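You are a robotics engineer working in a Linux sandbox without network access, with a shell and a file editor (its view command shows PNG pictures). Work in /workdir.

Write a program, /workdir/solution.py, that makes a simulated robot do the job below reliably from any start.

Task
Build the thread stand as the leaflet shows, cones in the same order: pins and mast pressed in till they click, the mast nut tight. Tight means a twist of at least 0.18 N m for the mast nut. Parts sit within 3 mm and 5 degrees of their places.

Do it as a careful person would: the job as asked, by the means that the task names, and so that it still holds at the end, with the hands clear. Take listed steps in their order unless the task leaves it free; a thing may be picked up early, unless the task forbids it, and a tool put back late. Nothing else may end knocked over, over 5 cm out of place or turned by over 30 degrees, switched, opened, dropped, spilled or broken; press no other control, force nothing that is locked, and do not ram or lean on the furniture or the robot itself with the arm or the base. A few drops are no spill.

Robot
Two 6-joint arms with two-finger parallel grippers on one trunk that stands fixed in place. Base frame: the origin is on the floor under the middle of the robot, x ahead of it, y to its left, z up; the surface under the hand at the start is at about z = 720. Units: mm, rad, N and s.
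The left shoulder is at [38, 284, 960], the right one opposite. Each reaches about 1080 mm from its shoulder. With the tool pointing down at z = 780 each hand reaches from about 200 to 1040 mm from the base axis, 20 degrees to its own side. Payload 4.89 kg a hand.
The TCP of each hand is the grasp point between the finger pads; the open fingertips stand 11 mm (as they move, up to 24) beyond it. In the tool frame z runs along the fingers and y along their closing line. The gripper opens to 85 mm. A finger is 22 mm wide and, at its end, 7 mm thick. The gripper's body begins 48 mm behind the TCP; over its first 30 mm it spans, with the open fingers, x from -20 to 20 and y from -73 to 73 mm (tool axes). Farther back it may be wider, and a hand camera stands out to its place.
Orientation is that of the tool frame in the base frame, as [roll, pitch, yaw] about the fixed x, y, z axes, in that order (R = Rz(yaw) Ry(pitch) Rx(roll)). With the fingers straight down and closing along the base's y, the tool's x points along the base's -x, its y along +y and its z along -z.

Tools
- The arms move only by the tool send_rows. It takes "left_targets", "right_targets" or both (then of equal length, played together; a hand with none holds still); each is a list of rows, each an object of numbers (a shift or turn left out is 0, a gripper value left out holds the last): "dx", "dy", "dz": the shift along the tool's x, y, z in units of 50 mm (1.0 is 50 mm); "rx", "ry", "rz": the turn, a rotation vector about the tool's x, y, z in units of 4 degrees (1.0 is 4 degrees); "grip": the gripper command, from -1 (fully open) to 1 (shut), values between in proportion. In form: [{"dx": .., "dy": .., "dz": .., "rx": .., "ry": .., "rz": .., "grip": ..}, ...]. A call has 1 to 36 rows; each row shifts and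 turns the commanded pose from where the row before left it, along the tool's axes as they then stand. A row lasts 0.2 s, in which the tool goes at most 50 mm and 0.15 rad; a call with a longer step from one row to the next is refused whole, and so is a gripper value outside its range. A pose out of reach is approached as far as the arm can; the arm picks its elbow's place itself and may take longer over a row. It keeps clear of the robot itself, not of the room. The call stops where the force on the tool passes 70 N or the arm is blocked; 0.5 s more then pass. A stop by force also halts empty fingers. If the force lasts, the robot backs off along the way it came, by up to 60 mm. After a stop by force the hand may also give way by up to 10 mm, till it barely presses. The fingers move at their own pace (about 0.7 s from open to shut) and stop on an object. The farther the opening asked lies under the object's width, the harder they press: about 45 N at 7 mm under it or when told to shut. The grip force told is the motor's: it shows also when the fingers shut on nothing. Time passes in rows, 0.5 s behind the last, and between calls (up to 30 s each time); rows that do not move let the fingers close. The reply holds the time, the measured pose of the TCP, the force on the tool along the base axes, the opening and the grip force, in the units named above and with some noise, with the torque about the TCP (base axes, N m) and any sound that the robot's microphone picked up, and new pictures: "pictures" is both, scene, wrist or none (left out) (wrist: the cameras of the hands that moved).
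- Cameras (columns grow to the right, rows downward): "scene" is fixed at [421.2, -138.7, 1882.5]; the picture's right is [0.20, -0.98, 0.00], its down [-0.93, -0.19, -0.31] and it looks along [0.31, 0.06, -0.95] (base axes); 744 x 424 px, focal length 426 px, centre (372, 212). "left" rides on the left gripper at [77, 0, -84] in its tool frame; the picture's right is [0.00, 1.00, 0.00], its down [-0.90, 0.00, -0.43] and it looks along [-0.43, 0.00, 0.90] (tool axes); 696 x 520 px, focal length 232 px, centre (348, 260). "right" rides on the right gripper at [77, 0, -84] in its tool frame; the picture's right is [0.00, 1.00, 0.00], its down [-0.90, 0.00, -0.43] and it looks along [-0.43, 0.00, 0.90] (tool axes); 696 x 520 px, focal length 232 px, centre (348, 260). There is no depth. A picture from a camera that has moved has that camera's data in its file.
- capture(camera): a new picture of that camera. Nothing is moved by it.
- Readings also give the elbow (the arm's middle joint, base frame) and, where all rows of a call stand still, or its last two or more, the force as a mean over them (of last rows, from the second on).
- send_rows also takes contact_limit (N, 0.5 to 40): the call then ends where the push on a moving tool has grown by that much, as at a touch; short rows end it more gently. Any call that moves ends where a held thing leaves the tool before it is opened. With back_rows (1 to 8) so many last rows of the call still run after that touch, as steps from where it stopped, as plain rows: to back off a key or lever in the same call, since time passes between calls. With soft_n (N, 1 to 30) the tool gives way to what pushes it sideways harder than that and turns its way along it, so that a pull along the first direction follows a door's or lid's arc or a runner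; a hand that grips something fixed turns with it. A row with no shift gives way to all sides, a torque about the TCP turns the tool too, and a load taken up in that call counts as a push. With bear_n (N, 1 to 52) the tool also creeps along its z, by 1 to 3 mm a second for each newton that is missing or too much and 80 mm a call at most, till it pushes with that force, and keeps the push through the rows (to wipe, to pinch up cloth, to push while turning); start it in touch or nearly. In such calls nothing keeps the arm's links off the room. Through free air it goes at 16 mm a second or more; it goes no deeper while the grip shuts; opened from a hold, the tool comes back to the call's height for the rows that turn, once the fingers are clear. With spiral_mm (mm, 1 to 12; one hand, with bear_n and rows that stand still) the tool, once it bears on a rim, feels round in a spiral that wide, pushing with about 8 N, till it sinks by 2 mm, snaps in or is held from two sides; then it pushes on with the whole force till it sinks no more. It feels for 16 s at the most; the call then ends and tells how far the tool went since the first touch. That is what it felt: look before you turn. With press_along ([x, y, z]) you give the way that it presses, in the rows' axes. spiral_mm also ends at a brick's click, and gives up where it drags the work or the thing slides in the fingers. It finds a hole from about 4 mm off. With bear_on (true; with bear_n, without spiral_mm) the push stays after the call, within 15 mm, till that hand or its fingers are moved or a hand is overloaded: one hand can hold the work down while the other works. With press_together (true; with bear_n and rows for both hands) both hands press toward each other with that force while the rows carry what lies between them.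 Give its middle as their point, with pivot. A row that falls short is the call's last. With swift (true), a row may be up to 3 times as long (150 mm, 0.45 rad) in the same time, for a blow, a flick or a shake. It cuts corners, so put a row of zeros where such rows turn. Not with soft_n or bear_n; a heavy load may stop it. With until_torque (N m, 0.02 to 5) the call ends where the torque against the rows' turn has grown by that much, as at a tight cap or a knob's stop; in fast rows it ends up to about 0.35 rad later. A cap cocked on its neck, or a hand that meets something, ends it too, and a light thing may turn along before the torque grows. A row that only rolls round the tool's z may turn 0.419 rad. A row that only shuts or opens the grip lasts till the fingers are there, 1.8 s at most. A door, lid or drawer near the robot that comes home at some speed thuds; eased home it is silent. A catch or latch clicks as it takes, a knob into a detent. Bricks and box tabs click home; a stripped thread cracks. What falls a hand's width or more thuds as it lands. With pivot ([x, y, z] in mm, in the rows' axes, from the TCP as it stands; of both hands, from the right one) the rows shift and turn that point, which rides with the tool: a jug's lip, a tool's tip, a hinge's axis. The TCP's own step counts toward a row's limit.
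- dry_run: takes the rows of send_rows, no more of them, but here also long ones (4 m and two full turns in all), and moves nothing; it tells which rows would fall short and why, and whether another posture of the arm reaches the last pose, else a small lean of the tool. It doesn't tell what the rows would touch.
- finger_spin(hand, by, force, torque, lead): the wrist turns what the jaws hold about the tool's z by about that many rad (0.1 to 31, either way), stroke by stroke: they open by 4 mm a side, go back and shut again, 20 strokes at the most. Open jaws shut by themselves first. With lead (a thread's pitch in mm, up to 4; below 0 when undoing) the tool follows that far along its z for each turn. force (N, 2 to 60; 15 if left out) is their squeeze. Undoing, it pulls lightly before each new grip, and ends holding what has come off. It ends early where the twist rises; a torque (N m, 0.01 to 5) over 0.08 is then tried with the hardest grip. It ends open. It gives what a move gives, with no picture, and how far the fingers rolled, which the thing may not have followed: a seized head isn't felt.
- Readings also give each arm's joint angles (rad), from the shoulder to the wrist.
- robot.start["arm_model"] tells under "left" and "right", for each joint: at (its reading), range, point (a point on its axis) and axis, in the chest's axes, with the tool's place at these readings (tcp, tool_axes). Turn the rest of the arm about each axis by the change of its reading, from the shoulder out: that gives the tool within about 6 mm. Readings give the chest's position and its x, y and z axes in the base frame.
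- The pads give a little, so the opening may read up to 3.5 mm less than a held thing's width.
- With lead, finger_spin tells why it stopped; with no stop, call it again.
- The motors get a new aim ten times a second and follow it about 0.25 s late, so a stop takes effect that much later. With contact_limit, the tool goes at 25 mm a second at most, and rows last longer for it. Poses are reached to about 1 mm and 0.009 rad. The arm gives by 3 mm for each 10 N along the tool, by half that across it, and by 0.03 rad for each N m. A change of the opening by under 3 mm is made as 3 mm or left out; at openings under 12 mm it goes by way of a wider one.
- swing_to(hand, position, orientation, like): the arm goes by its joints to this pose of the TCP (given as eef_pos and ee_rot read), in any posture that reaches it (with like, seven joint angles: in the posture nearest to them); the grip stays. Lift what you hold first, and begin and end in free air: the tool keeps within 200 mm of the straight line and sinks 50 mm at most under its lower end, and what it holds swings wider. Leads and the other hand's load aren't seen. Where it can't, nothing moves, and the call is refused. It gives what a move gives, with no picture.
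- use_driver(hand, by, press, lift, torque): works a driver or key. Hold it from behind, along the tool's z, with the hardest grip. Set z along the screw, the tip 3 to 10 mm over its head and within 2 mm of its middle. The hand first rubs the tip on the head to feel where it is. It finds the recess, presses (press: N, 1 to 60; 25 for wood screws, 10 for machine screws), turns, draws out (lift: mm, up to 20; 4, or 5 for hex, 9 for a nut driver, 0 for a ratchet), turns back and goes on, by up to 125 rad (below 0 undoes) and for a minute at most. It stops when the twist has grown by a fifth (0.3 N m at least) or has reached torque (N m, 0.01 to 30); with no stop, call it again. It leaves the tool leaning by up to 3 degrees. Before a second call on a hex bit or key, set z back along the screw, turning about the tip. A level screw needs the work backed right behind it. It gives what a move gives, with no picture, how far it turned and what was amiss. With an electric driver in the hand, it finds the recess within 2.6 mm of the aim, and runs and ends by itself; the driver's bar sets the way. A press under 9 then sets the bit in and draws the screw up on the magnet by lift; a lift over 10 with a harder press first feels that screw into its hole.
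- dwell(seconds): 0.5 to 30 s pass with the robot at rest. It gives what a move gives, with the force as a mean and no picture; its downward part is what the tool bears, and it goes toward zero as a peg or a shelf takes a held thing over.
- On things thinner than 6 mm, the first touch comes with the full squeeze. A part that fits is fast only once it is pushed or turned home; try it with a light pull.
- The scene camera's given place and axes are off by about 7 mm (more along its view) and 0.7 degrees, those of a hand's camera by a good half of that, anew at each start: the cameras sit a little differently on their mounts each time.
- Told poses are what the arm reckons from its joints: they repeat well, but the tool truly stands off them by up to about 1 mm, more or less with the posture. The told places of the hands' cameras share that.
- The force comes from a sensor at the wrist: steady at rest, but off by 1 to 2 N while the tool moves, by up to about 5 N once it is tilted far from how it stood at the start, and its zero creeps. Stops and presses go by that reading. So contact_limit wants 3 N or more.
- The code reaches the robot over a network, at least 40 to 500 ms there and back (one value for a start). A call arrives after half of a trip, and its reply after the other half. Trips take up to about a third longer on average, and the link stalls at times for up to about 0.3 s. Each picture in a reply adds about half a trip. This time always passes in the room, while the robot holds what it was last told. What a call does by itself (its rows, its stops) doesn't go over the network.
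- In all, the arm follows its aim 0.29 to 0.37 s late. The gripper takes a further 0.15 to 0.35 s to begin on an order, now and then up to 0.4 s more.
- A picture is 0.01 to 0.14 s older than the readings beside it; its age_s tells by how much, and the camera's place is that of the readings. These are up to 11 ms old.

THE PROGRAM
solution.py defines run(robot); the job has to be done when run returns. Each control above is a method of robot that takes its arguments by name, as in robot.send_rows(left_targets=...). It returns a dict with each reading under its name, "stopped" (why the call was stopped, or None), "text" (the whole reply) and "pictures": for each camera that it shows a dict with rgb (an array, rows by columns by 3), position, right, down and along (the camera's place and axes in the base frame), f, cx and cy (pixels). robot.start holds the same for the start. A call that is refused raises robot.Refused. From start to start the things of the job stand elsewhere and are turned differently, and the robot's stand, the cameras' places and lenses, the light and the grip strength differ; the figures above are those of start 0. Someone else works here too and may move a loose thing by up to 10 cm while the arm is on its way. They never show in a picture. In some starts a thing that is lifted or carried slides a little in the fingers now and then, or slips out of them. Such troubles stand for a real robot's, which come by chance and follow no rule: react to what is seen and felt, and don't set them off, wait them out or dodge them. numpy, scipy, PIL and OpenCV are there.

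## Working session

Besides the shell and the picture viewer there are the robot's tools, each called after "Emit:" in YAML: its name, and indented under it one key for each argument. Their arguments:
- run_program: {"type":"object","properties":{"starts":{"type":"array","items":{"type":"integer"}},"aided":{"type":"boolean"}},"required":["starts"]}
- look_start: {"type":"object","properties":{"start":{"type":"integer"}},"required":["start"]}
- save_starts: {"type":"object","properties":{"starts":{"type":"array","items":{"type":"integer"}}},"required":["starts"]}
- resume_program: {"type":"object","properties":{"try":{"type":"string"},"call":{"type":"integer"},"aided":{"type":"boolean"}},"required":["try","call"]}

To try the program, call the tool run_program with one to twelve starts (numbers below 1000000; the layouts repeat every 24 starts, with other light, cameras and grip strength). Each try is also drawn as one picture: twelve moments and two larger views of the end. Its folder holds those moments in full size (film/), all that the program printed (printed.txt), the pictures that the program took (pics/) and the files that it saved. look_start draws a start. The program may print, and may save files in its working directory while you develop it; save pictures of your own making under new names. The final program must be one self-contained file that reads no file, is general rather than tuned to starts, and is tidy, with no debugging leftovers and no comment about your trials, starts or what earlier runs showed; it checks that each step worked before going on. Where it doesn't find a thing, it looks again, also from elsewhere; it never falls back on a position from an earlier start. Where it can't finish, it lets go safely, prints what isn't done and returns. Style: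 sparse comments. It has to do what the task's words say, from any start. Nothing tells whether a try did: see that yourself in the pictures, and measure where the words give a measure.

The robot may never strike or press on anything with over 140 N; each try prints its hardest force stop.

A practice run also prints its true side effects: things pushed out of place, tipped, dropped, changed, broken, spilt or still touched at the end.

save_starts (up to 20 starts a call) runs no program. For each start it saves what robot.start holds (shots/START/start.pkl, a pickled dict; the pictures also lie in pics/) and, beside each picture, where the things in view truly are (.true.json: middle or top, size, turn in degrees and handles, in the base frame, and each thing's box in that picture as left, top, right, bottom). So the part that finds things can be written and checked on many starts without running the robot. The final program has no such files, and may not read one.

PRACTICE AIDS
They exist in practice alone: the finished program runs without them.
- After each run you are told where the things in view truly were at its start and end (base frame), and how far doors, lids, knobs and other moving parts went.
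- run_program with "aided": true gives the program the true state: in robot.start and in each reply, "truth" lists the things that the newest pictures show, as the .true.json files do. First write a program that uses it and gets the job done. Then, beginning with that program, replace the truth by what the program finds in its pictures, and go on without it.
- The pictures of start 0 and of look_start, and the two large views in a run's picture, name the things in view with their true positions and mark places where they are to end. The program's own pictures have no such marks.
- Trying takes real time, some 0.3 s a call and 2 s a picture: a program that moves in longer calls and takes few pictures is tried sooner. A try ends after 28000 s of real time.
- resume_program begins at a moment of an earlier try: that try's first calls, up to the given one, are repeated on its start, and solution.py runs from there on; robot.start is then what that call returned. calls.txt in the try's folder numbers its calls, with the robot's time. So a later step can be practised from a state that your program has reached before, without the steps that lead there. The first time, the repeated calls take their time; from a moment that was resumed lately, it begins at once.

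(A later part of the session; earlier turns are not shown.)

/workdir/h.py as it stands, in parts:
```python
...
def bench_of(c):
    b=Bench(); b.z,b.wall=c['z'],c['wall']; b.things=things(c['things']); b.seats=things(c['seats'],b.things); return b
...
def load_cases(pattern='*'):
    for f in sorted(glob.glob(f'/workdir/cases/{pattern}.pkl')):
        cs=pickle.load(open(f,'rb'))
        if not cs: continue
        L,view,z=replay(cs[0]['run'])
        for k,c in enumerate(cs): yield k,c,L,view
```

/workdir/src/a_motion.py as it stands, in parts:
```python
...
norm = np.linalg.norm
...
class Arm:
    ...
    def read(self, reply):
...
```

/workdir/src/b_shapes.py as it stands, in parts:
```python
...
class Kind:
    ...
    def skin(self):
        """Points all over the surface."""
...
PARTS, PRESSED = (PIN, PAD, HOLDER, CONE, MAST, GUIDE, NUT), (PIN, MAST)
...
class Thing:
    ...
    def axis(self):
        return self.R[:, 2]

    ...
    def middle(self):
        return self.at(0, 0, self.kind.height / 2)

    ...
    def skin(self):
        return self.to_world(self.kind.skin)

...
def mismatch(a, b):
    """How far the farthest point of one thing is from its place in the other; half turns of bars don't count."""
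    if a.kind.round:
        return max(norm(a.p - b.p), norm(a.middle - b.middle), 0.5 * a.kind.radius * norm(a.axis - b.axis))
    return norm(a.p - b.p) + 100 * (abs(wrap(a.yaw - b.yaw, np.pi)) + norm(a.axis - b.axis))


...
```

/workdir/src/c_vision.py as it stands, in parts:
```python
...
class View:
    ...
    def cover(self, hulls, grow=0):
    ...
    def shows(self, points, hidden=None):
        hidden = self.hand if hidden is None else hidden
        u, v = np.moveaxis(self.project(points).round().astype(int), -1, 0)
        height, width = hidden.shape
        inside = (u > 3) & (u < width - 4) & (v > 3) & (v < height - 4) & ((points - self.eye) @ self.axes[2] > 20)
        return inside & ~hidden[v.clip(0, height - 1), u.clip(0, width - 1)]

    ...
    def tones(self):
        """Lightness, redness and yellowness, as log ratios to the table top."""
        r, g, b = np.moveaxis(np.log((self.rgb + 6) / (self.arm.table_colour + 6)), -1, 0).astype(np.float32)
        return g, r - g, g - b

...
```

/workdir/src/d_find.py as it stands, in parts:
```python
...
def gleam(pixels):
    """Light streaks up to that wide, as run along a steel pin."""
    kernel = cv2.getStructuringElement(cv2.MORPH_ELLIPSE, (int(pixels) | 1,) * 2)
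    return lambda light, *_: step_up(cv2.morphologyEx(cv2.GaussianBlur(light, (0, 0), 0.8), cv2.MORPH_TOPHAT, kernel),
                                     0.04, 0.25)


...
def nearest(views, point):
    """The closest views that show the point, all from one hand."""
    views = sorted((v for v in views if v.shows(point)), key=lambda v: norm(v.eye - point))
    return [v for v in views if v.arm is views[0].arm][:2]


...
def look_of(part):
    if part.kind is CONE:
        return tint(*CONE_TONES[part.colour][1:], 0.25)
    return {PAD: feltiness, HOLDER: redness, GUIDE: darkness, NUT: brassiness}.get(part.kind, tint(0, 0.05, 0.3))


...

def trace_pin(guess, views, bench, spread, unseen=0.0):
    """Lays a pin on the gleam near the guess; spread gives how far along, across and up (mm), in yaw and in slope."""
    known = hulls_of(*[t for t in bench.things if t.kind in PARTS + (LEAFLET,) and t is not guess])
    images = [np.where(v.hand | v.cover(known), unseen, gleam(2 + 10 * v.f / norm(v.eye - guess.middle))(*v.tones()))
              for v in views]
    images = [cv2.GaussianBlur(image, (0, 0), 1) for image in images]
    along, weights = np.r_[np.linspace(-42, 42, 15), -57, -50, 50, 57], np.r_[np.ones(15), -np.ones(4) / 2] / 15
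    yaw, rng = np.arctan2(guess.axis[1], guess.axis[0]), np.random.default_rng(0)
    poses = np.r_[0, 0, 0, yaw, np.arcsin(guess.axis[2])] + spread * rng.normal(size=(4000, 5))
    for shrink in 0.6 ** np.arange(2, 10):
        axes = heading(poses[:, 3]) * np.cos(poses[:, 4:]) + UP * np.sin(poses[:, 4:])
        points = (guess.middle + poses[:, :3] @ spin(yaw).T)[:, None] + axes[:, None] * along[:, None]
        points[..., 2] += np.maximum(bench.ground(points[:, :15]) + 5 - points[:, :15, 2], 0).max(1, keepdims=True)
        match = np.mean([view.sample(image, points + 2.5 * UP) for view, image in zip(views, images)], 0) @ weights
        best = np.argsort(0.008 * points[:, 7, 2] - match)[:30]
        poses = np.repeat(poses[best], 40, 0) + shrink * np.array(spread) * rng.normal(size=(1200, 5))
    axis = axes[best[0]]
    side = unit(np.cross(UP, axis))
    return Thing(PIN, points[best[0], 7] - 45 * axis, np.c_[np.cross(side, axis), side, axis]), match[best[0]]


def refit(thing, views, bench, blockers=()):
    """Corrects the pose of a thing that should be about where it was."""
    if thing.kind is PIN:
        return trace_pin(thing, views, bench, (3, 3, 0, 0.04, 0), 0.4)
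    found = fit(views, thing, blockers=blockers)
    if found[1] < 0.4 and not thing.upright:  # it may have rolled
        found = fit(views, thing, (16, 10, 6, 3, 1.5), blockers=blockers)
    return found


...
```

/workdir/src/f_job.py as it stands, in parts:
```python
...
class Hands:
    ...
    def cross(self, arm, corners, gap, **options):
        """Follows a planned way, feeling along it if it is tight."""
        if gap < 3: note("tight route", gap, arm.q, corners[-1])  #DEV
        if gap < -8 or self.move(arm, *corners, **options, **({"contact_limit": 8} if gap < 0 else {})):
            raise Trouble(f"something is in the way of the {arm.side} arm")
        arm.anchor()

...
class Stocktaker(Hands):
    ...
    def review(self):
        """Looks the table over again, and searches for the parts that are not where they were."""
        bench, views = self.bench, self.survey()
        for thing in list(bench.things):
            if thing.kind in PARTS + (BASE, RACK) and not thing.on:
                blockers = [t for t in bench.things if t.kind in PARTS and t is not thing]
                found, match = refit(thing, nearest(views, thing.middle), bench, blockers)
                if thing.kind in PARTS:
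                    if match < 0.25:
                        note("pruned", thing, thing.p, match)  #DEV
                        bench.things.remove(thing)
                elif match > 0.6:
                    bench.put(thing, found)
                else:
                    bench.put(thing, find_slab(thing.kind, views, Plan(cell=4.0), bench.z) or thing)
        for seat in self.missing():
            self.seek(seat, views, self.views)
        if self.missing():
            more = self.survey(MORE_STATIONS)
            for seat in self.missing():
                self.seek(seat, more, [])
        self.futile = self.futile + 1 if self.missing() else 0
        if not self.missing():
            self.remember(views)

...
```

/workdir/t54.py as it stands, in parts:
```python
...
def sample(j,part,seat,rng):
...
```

```bash
cd /workdir && export OMP_NUM_THREADS=1; cat > t74.py <<'EOF'
# presence of known loose parts at reviews
from h import *
import sys
cv2.setNumThreads(1)
def colour_seen(t,views):
    pts=t.skin[t.skin[:,2]>=t.middle[2]]; pts=t.middle+(pts-t.middle)*.7
    return np.concatenate([v.sample(look_of(t)(*v.tones()).astype(np.float32),pts[None])[0][v.shows(pts)] for v in views]+[[.5]]).mean()
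for k,c,L,view in load_cases(sys.argv[1]):
    if not c['earlier'] or k>int(sys.argv[2]): continue
    b=bench_of(c); views=[view(i) for i in c['views']]; out=[]
    for t in b.things:
        if t.kind in PARTS and not t.on:
            near=nearest(views,t.middle)
            f,m=refit(t,near,b,[x for x in b.things if x.kind in PARTS and x is not t])
            out.append((round(m,2),str(t),round(mismatch(f,t),1),round(colour_seen(t,near),2)))
    print(c['run'][-3:],k,[(float(m),n,float(d),float(s)) for m,n,d,s in sorted(out) if m<.5 or d>5 or s<.3],flush=True)
EOF
(timeout 280 python t74.py '031_start18[0268]' 1 > tmp/a.log &  timeout 280 python t74.py '02[4589]_*' 0 > tmp/b.log; wait); cat tmp/a.log tmp/b.log
```

```text
180 0 [(1.0, 'yellow cone', 0.4, 0.01)]
180 1 [(1.0, 'guide', 6.8, 0.76), (1.0, 'yellow cone', 0.3, 0.01)]
182 0 [(1.0, 'yellow cone', 0.2, 0.1)]
182 1 [(1.0, 'yellow cone', 0.2, 0.1)]
186 0 [(0.38, 'pad', 4.8, 0.94), (0.42, 'pad', 5.0, 0.95), (0.94, 'holder', 0.6, 0.18), (0.99, 'yellow cone', 0.5, 0.23), (1.0, 'nut', 1.1, 0.1)]
188 0 [(0.36, 'pad', 6.6, 0.04), (0.43, 'pad', 2.4, 0.92), (0.46, 'pad', 2.3, 0.92), (0.75, 'nut', 0.9, 0.04), (0.79, 'blue cone', 1.7, 0.24), (0.95, 'yellow cone', 0.9, 0.22)]
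188 1 [(0.29, 'pad', 5.7, 0.04), (0.43, 'pad', 2.9, 0.93), (0.44, 'pad', 2.0, 0.92), (0.8, 'blue cone', 1.8, 0.24), (0.94, 'nut', 0.6, 0.04), (0.98, 'yellow cone', 1.0, 0.22)]
120 0 [(0.82, 'holder', 0.4, 0.09)]
122 0 [(0.99, 'yellow cone', 0.6, 0.22)]
123 0 [(0.89, 'yellow cone', 1.2, 0.27)]
124 0 [(0.92, 'yellow cone', 1.1, 0.01), (1.0, 'nut', 0.5, 0.2)]
126 0 [(0.97, 'yellow cone', 0.6, 0.09)]
128 0 [(0.86, 'nut', 0.9, 0.04), (0.88, 'yellow cone', 1.0, 0.17), (0.97, 'blue cone', 1.0, 0.29)]
130 0 [(1.0, 'yellow cone', 0.1, 0.21)]
135 0 [(1.0, 'yellow cone', 0.4, 0.28)]
151 0 []
164 0 [(0.98, 'yellow cone', 0.4, 0.27)]
165 0 []
```

```bash
cd /workdir && export OMP_NUM_THREADS=1; python - <<'EOF'
p='src/d_find.py'; s=open(p).read()
s=s.replace('''def trace_pin(guess, views, bench, spread, unseen=0.0):
    """Lays a pin on the gleam near the guess; spread gives how far along, across and up (mm), in yaw and in slope."""
''','''def colour_seen(part, views):
    points = part.middle + 0.7 * (part.skin - part.middle)
    looks = [(view, look_of(part)(*view.tones()).astype(np.float32)) for view in views]
    return np.concatenate([[0.5]] + [v.sample(look, points[None])[0][v.shows(points)] for v, look in looks]).mean()


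def trace_pin(guess, views, bench, spread, trust=0.0):
    """Lays a pin on the gleam near the guess; spread gives how far along, across and up (mm), in yaw and in slope."""
''')
s=s.replace('''    images = [np.where(v.hand | v.cover(known), unseen, gleam(2 + 10 * v.f / norm(v.eye - guess.middle))(*v.tones()))
              for v in views]
    images = [cv2.GaussianBlur(image, (0, 0), 1) for image in images]
''','''    images = [gleam(2 + 10 * v.f / norm(v.eye - guess.middle))(*v.tones()) for v in views]
    images = [cv2.GaussianBlur(np.where(v.hand | v.cover(known), 0.4 * trust, image), (0, 0), 1)
              for v, image in zip(views, images)]
''')
s=s.replace('''    poses = np.r_[0, 0, 0, yaw, np.arcsin(guess.axis[2])] + spread * rng.normal(size=(4000, 5))
''','''    start = np.r_[0, 0, 0, yaw, np.arcsin(guess.axis[2])]
    poses = start + spread * rng.normal(size=(4000, 5))
''')
s=s.replace('''        best = np.argsort(0.008 * points[:, 7, 2] - match)[:30]
''','''        straying = (((poses - start) / np.maximum(spread, 0.01)) ** 2).sum(1)
        best = np.argsort(0.008 * points[:, 7, 2] + 0.015 * trust * straying - match)[:30]
''')
s=s.replace('''np.c_[np.cross(side, axis), side, axis]), match[best[0]]
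''','''np.c_[np.cross(side, axis), side, axis]), match[best[0]] + trust / 10
''')
s=s.replace("(3, 3, 0, 0.04, 0), 0.4)","(3, 3, 0, 0.04, 0), trust=1.0)")
open(p,'w').write(s)
p='src/f_job.py'; s=open(p).read()
s=s.replace('''                blockers = [t for t in bench.things if t.kind in PARTS and t is not thing]
                found, match = refit(thing, nearest(views, thing.middle), bench, blockers)
                if thing.kind in PARTS:
                    if match < 0.25:
''','''                blockers, near = [t for t in bench.things if t.kind in PARTS and t is not thing], nearest(views, thing.middle)
                found, match = refit(thing, near, bench, blockers)
                if thing.kind in PARTS:
                    if match < 0.25 or match < 0.45 and colour_seen(thing, near) < 0.1:
''')
s=s.replace('''                blockers, near = [t for t in bench.things if t.kind in PARTS and t is not thing], nearest(views, thing.middle)
''','''                blockers = [t for t in bench.things if t.kind in PARTS and t is not thing]
                near = nearest(views, thing.middle)
''')
open(p,'w').write(s)
EOF
sed -i 's/^def colour_seen/def colour_seen_/' t74.py; python t74.py '031_start188' 0; python t74.py '031_start186' 0;  python t56.py 031_start186 0 1 2
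```

```text
188 0 [(0.36, 'pad', 6.6, 0.01), (0.43, 'pad', 2.4, 0.78), (0.46, 'pad', 2.3, 0.81), (0.75, 'nut', 0.9, 0.01)]
186 0 [(0.38, 'pad', 4.8, 0.81), (0.42, 'pad', 5.0, 0.82), (0.94, 'holder', 0.6, 0.17), (1.0, 'nut', 1.1, 0.08)]
031_start186 0 leads [([937.0, -217.0, 771.0], 0.8), ([982.0, -51.0, 725.0], 0.48), ([796.0, 205.0, 771.0], -0.13), ([796.0, 125.0, 771.0], -0.22)]
   rec [ 937. -217.  771.] [0.0, 0.0, 1.0] 0.05
   rec [983. -48. 725.] [-0.01, -1.0, -0.0] 0.26
   rec [796. 205. 771.] [0.0, 0.0, 1.0] 0.07
    14 s
031_start186 1 leads [([982.0, -63.0, 725.0], 0.75), ([1194.0, 55.0, 725.0], 0.63), ([937.0, -217.0, 771.0], 0.59), ([796.0, 15.0, 771.0], 0.48)]
   rec [982. -57. 725.] [0.02, 1.0, -0.0] 0.24
   rec [1195.  191.  725.] [-0.04, -1.0, -0.0] 0.05
   rec [ 937. -217.  771.] [0.0, 0.0, 1.0] 0.13
    13 s
031_start186 2 leads [([937.0, -217.0, 771.0], 0.81), ([982.0, -57.0, 725.0], 0.48), ([796.0, 15.0, 771.0], -0.12), ([796.0, 125.0, 771.0], -0.19)]
   rec [ 979. -277.  727.] [0.01, 1.0, -0.05] 0.06
   rec [982. -40. 725.] [-0.01, -1.0, 0.0] 0.24
   rec [796.  15. 771.] [0.0, 0.0, 1.0] 0.12
    14 s
```

```bash
cd /workdir && ls && wc -l src/*.py
```

```text
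__pycache__
build.py
cal.pkl
cases
core.py
data.py
dev.py
e1.log
e2.log
fix_c.npy
fix_l.npy
h.py
insp.pkl
lib0.py
lib1.py
lint.py
m1.py
m2.py
m3.py
m4.py
m5.py
m6.py
m7.py
mc_all.log
mc_mast.log
mont.py
old1
old2
old3
old4
old5
old6
old7
old8
old9
pics
pins.pkl
rect.py
resume.json
rp.py
rp1.log
rp2.log
runs
shots
show.py
solution.py
src
start0
t1.py
t10.py
t11.py
t12.py
t13.py
t14.py
t15.py
t16.py
t17.py
t18.py
t19.py
t2.py
t20.py
t21.py
t22.py
t23.py
t24.py
t25.py
t26.py
t27.py
t28.py
t29.py
t3.py
t30.py
t31.py
t32.py
t33.py
t34.py
t35.py
t36.py
t37.py
t38.py
t39.py
t4.py
t40.py
t41.py
t42.py
t43.py
t44.py
t45.py
t46.py
t47.py
t48.py
t5.py
t50.py
t51.py
t52.py
t53.py
t54.py
t55.py
t56.py
t57.py
t58.py
t59.py
t6.py
t60.py
t61.py
t62.py
t63.py
t64.py
t65.py
t66.py
t67.py
t68.py
t69.py
t7.py
t70.py
t71.py
t72.py
t73.py
t74.py
t8.log
t8.py
t9.py
tmp
v
vis0.py
worlds.pkl
x_inject.py
x_inject024.py
x_inject029.py
x_inject031.py
x_resume.py
x_smoke.py
   213 src/a_motion.py
   235 src/b_shapes.py
   285 src/c_vision.py
   260 src/d_find.py
   402 src/e_plan.py
   694 src/f_job.py
  2089 total
```

```bash
cd /workdir && cat src/d_find.py
```

```text
CONE_TONES = {"brown": (-1.0, 0.28, 0.31), "blue": (-0.66, -0.3, -0.31),
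              "yellow": (-0.2, 0.26, 1.2), "white": (0.05, 0.02, 0.06)}


def tint(red, yellow, slack):
    return lambda _, r, y: np.exp(-((r - red) / slack) ** 2 - ((y - yellow) / (1.5 * slack)) ** 2)


def redness(light, red, yellow):
    return step_up(red, 0.45, 0.8)


def brassiness(light, red, yellow):
    return step_up(yellow, 0.5, 0.85)


def feltiness(light, red, yellow):
    return step_up(-light, 0.3, 0.55) * tint(0, 0, 0.12)(light, red, yellow)


def darkness(light, red, yellow):
    return step_up(-light, 0.2, 0.5) * tint(0, 0, 0.25)(light, red, yellow)


def creaminess(light, red, yellow):
    return step_up(light, -0.1, 0.15) * tint(0.03, 0.15, 0.06)(light, red, yellow)


def woodiness(light, red, yellow):
    return tint(0.28, 0.48, 0.15)(light, red, yellow)


def paperiness(light, red, yellow):
    return step_up(light, -0.15, 0.1) * step_up(yellow, 0.01, 0.06) * step_up(-yellow, -0.3, -0.2) * (red > -0.1)


def gleam(pixels):
    """Light streaks up to that wide, as run along a steel pin."""
    kernel = cv2.getStructuringElement(cv2.MORPH_ELLIPSE, (int(pixels) | 1,) * 2)
    return lambda light, *_: step_up(cv2.morphologyEx(cv2.GaussianBlur(light, (0, 0), 0.8), cv2.MORPH_TOPHAT, kernel),
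                                     0.04, 0.25)


def bareness(light, red, yellow):
    return (abs(light) < 0.4) * (abs(red) < 0.1) * (abs(yellow) < 0.1)


def within(r0, r1):
    return lambda x, y: (np.hypot(x, y) >= r0) & (np.hypot(x, y) < r1)


def boxed(half_x, half_y, rim=0, gap=2):
    inside = lambda x, y, more: (abs(x) < half_x + more) & (abs(y) < half_y + more)
    return lambda x, y: inside(x, y, rim) & ~inside(x, y, gap) if rim else inside(x, y, 0)


def nearest(views, point):
    """The closest views that show the point, all from one hand."""
    views = sorted((v for v in views if v.shows(point)), key=lambda v: norm(v.eye - point))
    return [v for v in views if v.arm is views[0].arm][:2]


def colour_of(cone, views):
    points = cone.to_world(np.outer(np.arange(15, 90, 10), UP))
    tones = [np.stack([view.sample(t, points[None])[0] for t in view.tones()], 1)[view.shows(points)] for view in views]
    tone = np.median(np.concatenate(tones + [np.zeros((1, 3))]), 0)
    return min(CONE_TONES, key=lambda name: norm((tone - CONE_TONES[name]) * [0.2, 1, 0.7]))


def find_upright(kind, views, plan, z):
    """All round parts of this kind that stand on the level z, the best match first."""
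    if kind is CONE:
        ring = plan.stencil(16, lambda x, y: within(10.8, 15)(x, y) + 0.5 * within(15, 30)(x, y))
        score = plan.blend(views, lightness, z + 116, ring)
    else:
        feature, level, hole, radius = {HOLDER: (redness, 22, 0, 19), NUT: (brassiness, 10, 0, 14),
                                        PAD: (feltiness, 7, 8, 28)}[kind]
        score = plan.contrast(plan.blend(views, feature, z + level), radius + 14,
                              within(hole, radius), within(radius + 3, radius + 12))
    found = []
    for xy, _ in plan.peaks(score, 0.33, 35):
        thing, match = fit(nearest(views, np.r_[xy, z + kind.height]), Thing(kind, np.r_[xy, z]))
        if match > 0.42:
            thing.colour = colour_of(thing, views) if kind is CONE else ""
            found.append((match, thing))
    return [thing for _, thing in sorted(found, key=lambda f: -f[0])]


def pad_board(pads, z):
    """The board and its pedestals, from the pads that lie on them."""
    things = [Thing(PEDESTAL, np.r_[pad.p[:2], z]) for pad in pads]
    if len(pads) == 4:
        corners = np.array([pad.p[0] + 1j * pad.p[1] for pad in pads])
        middle = corners.mean()
        yaw = np.angle(-((corners - middle) ** 4).sum()) / 4
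        things.append(Thing(BOARD, np.array([middle.real, middle.imag, z]), spin(yaw)))
    return things


def find_slab(kind, views, plan, z):
    """The base or the rack."""
    slab = kind.pieces[0]
    half_x, half_y, _ = slab.half
    image = plan.blend(views, creaminess if kind is BASE else woodiness, z + slab.z_top)
    score, yaw = plan.best_turns(image, np.hypot(half_x, half_y) + 20, boxed(half_x, half_y),
                                 boxed(half_x, half_y, 16), range(-90, 90, 3))
    for xy, cell in plan.peaks(score, 0.25, 100, 2):
        near = nearest(views, np.r_[xy, z + slab.z_top])
        fits = [fit(near, Thing(kind, np.r_[xy, z], spin(yaw[cell] + turn)), (8, 5, 3, 2, 1.5))
                for turn in ((0,) if kind is BASE else (0, np.pi))]
        thing, match = max(fits, key=lambda f: f[1])
        if match > 0.45:
            return thing


def find_leaflet(views, plan, z, base):
    """By the step from the table to the paper along its lower edge."""
    image = plan.blend(views, paperiness, z) * (plan.xy[..., 0] > base.p[0] + 60)
    strip = lambda x, y: (x > 0) & (x < 32) & (abs(y) < 212)
    around = lambda x, y: (x > -24) & (x < 32) & (abs(y) < 270) & ~((x > 0) & (abs(y) < 220))
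    score, yaw = plan.best_turns(image, 272, strip, around, range(-30, 31, 2))
    fits = [fit(views, Thing(LEAFLET, np.r_[xy, z], spin(yaw[cell])), (20, 12, 6, 3, 2))
            for xy, cell in plan.peaks(score, 0.1, 25, 14)]
    return max(fits + [(None, 0.3)], key=lambda f: f[1])[0]


def look_of(part):
    if part.kind is CONE:
        return tint(*CONE_TONES[part.colour][1:], 0.25)
    return {PAD: feltiness, HOLDER: redness, GUIDE: darkness, NUT: brassiness}.get(part.kind, tint(0, 0.05, 0.3))


def guess_strays(part, views, bench):
    """Poses in which a part like this may have come to rest, each with a score."""
    plan, guesses = Plan(((bench.wall + 430) / 2, 0), ((bench.wall - 390) / 2, 780)), []
    for posture, floor in itertools.product(part.kind.postures, (0, 18)):
        half_x, half_y, half_z = np.ptp(part.kind.skin @ posture.T, axis=0) / 2
        image = plan.blend(views, look_of(part), bench.z + floor + half_z)
        score, yaw = plan.best_turns(image, np.hypot(half_x, half_y) + 22, boxed(half_x, half_y),
                                     boxed(half_x, half_y, 20, 9), np.arange(0, 180, min(300 / half_x, 15)))
        for xy, cell in plan.peaks(score, 0.14, 50, 5 + int(half_x / 25)):
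            turns = (0, np.pi) if half_x > 40 else np.radians(np.arange(0, 360, 30))
            for guess in (bench.rest(part, posture, xy, yaw[cell] + turn) for turn in turns):
                if not any(norm(guess.p - g.p) < 3 and norm((guess.R - g.R)[:, 2 if g.kind.round else slice(3)]) < 0.1
                           for _, g in guesses):
                    guesses.append((score[cell], guess))
    return guesses


def novelty(thing, news):
    """How much the pictures have changed where the thing's upper part would show."""
    points = thing.skin[thing.skin[:, 2] > thing.middle[2]]
    changes = [view.sample(view.fresh.astype(np.float32), points[None])[0][view.shows(points)] for view in news]
    return np.concatenate(changes + [[0.3]]).mean()


def colour_seen(part, views):
    points = part.middle + 0.7 * (part.skin - part.middle)
    looks = [(view, look_of(part)(*view.tones()).astype(np.float32)) for view in views]
    return np.concatenate([[0.5]] + [v.sample(look, points[None])[0][v.shows(points)] for v, look in looks]).mean()


def trace_pin(guess, views, bench, spread, trust=0.0):
    """Lays a pin on the gleam near the guess; spread gives how far along, across and up (mm), in yaw and in slope."""
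    known = hulls_of(*[t for t in bench.things if t.kind in PARTS + (LEAFLET,) and t is not guess])
    images = [gleam(2 + 10 * v.f / norm(v.eye - guess.middle))(*v.tones()) for v in views]
    images = [cv2.GaussianBlur(np.where(v.hand | v.cover(known), 0.4 * trust, image), (0, 0), 1)
              for v, image in zip(views, images)]
    along, weights = np.r_[np.linspace(-42, 42, 15), -57, -50, 50, 57], np.r_[np.ones(15), -np.ones(4) / 2] / 15
    yaw, rng = np.arctan2(guess.axis[1], guess.axis[0]), np.random.default_rng(0)
    start = np.r_[0, 0, 0, yaw, np.arcsin(guess.axis[2])]
    poses = start + spread * rng.normal(size=(4000, 5))
    for shrink in 0.6 ** np.arange(2, 10):
        axes = heading(poses[:, 3]) * np.cos(poses[:, 4:]) + UP * np.sin(poses[:, 4:])
        points = (guess.middle + poses[:, :3] @ spin(yaw).T)[:, None] + axes[:, None] * along[:, None]
        points[..., 2] += np.maximum(bench.ground(points[:, :15]) + 5 - points[:, :15, 2], 0).max(1, keepdims=True)
        match = np.mean([view.sample(image, points + 2.5 * UP) for view, image in zip(views, images)], 0) @ weights
        straying = (((poses - start) / np.maximum(spread, 0.01)) ** 2).sum(1)
        best = np.argsort(0.008 * points[:, 7, 2] + 0.015 * trust * straying - match)[:30]
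        poses = np.repeat(poses[best], 40, 0) + shrink * np.array(spread) * rng.normal(size=(1200, 5))
    axis = axes[best[0]]
    side = unit(np.cross(UP, axis))
    return Thing(PIN, points[best[0], 7] - 45 * axis, np.c_[np.cross(side, axis), side, axis]), match[best[0]] + trust / 10


def refit(thing, views, bench, blockers=()):
    """Corrects the pose of a thing that should be about where it was."""
    if thing.kind is PIN:
        return trace_pin(thing, views, bench, (3, 3, 0, 0.04, 0), trust=1.0)
    found = fit(views, thing, blockers=blockers)
    if found[1] < 0.4 and not thing.upright:  # it may have rolled
        found = fit(views, thing, (16, 10, 6, 3, 1.5), blockers=blockers)
    return found


def collar_seen(mast, views):
    """How black the pictures are where the mast's collar should be."""
    faces = mast.to_world(COLLAR.middle + CIRCLE[::9] * COLLAR.half)
    spots = [(view, faces[norm(faces - view.eye, axis=1).argmin()]) for view in views]
    lights = [np.mean(view.sample(view.rgb, spot[None, None]) / view.arm.table_colour)
              for view, spot in spots if view.shows(spot)]
    return np.mean(1 - step_up(np.array(lights), 0.4, 0.65)) if lights else 0.0


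def racked_mast(rack, fitted):
    """The mast as it leans in the rack. A lean towards its narrow sides is left out: the jaws will right that."""
    upright = Thing(MAST, rack.at(0, RACK_MAST, RACK_FLOOR), rack.R)
    leans = [np.zeros(3), *CIRCLE[::6] * [5, 8, 0], *CIRCLE[::3] * [9, 15, 0]]
    found, match = max((fitted(in_hole(upright, lean), (14, 9, 6, 3, 1.5), in_hole, (5, 5, 5)) for lean in leans),
                       key=lambda f: f[1])
    upright.R = spin(found.yaw)
    mast = in_hole(upright, np.array([0, 100 * pitch_of(found, found.yaw), 0]))
    mast.on = rack
    return mast, match + 0.04


def recognise(guesses, views, bench, turns=1):
    """The guess that suits the views best, fitted to them, and how well it does.

    A long part is tried all along its line, in up to that many of the ways in which it may be turned."""
    if not views:
        return guesses[0], 0.0
    low = min(guess.middle[2] for guess in guesses)
    blockers = [t for t in bench.things if t.kind in PARTS and t.at(0, 0, t.kind.height)[2] > low + 10]

    def fitted(guess, reaches=(10, 6, 3, 1.5), *freedom):
        found, match = fit(views, guess, reaches, *freedom, blockers=blockers, strict=True)
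        return found, match * (0.6 + 0.4 * collar_seen(found, views) if found.kind is MAST else 1)

    fits, loose = [], [guess for guess in guesses if not guess.on]
    for guess in [guess for guess in guesses if guess.on]:
        if guess.kind is MAST and guess.on.kind is RACK:
            fits.append(racked_mast(guess.on, fitted))
            continue
        exposed, bias = (Thing(PIN_TOP, guess.p), -0.05) if guess.kind is PIN else (guess, 0.04)
        found, match = fitted(exposed, (8, 5, 3, 1.5))
        fits.append((guess, (match + bias) * (apart(found.p, guess.p) < 9)))
    if loose and loose[0].kind is PIN:
        traced = [trace_pin(guess, views, bench, (18, 9, 6, 0.2, 0.25)) for guess in loose[:3]]
        for spread in ((25, 9, 6, 0.2, 0.25), (20, 3, 3, 0.05, 0.1)):
            traced.append(trace_pin(max(traced, key=lambda f: f[1])[0], views, bench, spread))
        fits += [(pin, match - 0.2) for pin, match in traced]
    elif loose:
        flat = sorted(map(fitted, loose), key=lambda f: -f[1])
        distinct = [a for i, (a, _) in enumerate(flat) if all(norm(a.R - b.R) > 1 for b, _ in flat[:i])]
        for best in distinct[:turns]:
            yaw = best.lengthwise
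            length = np.ptp(best.skin @ heading(yaw))
            for slide in np.arange(9, 0.4 * length * (length > 80), 9):
                spots = [best.middle + s * slide * heading(yaw) for s in (-1, 1)]
                flat += [fitted(bench.rest(best, spin(-yaw) @ best.R, spot[:2], yaw)) for spot in spots]
        for (level, _), reach in itertools.product(sorted(flat, key=lambda f: -f[1])[:6], (5, 11)):
            part, match = fitted(level, (reach, 0.6 * reach, 2.5, 1.5), in_space, (10,) * 6)
            sunk = (bench.ground(part.skin, -2) - part.skin[:, 2]).max() > 4
            if part.skin[:, 2].min() > bench.z - 4 and norm(part.middle - level.middle) < 25:
                fits.append((part, match - 0.07 - 0.2 * sunk))
        fits += flat
    return max(fits, key=lambda f: f[1])
```

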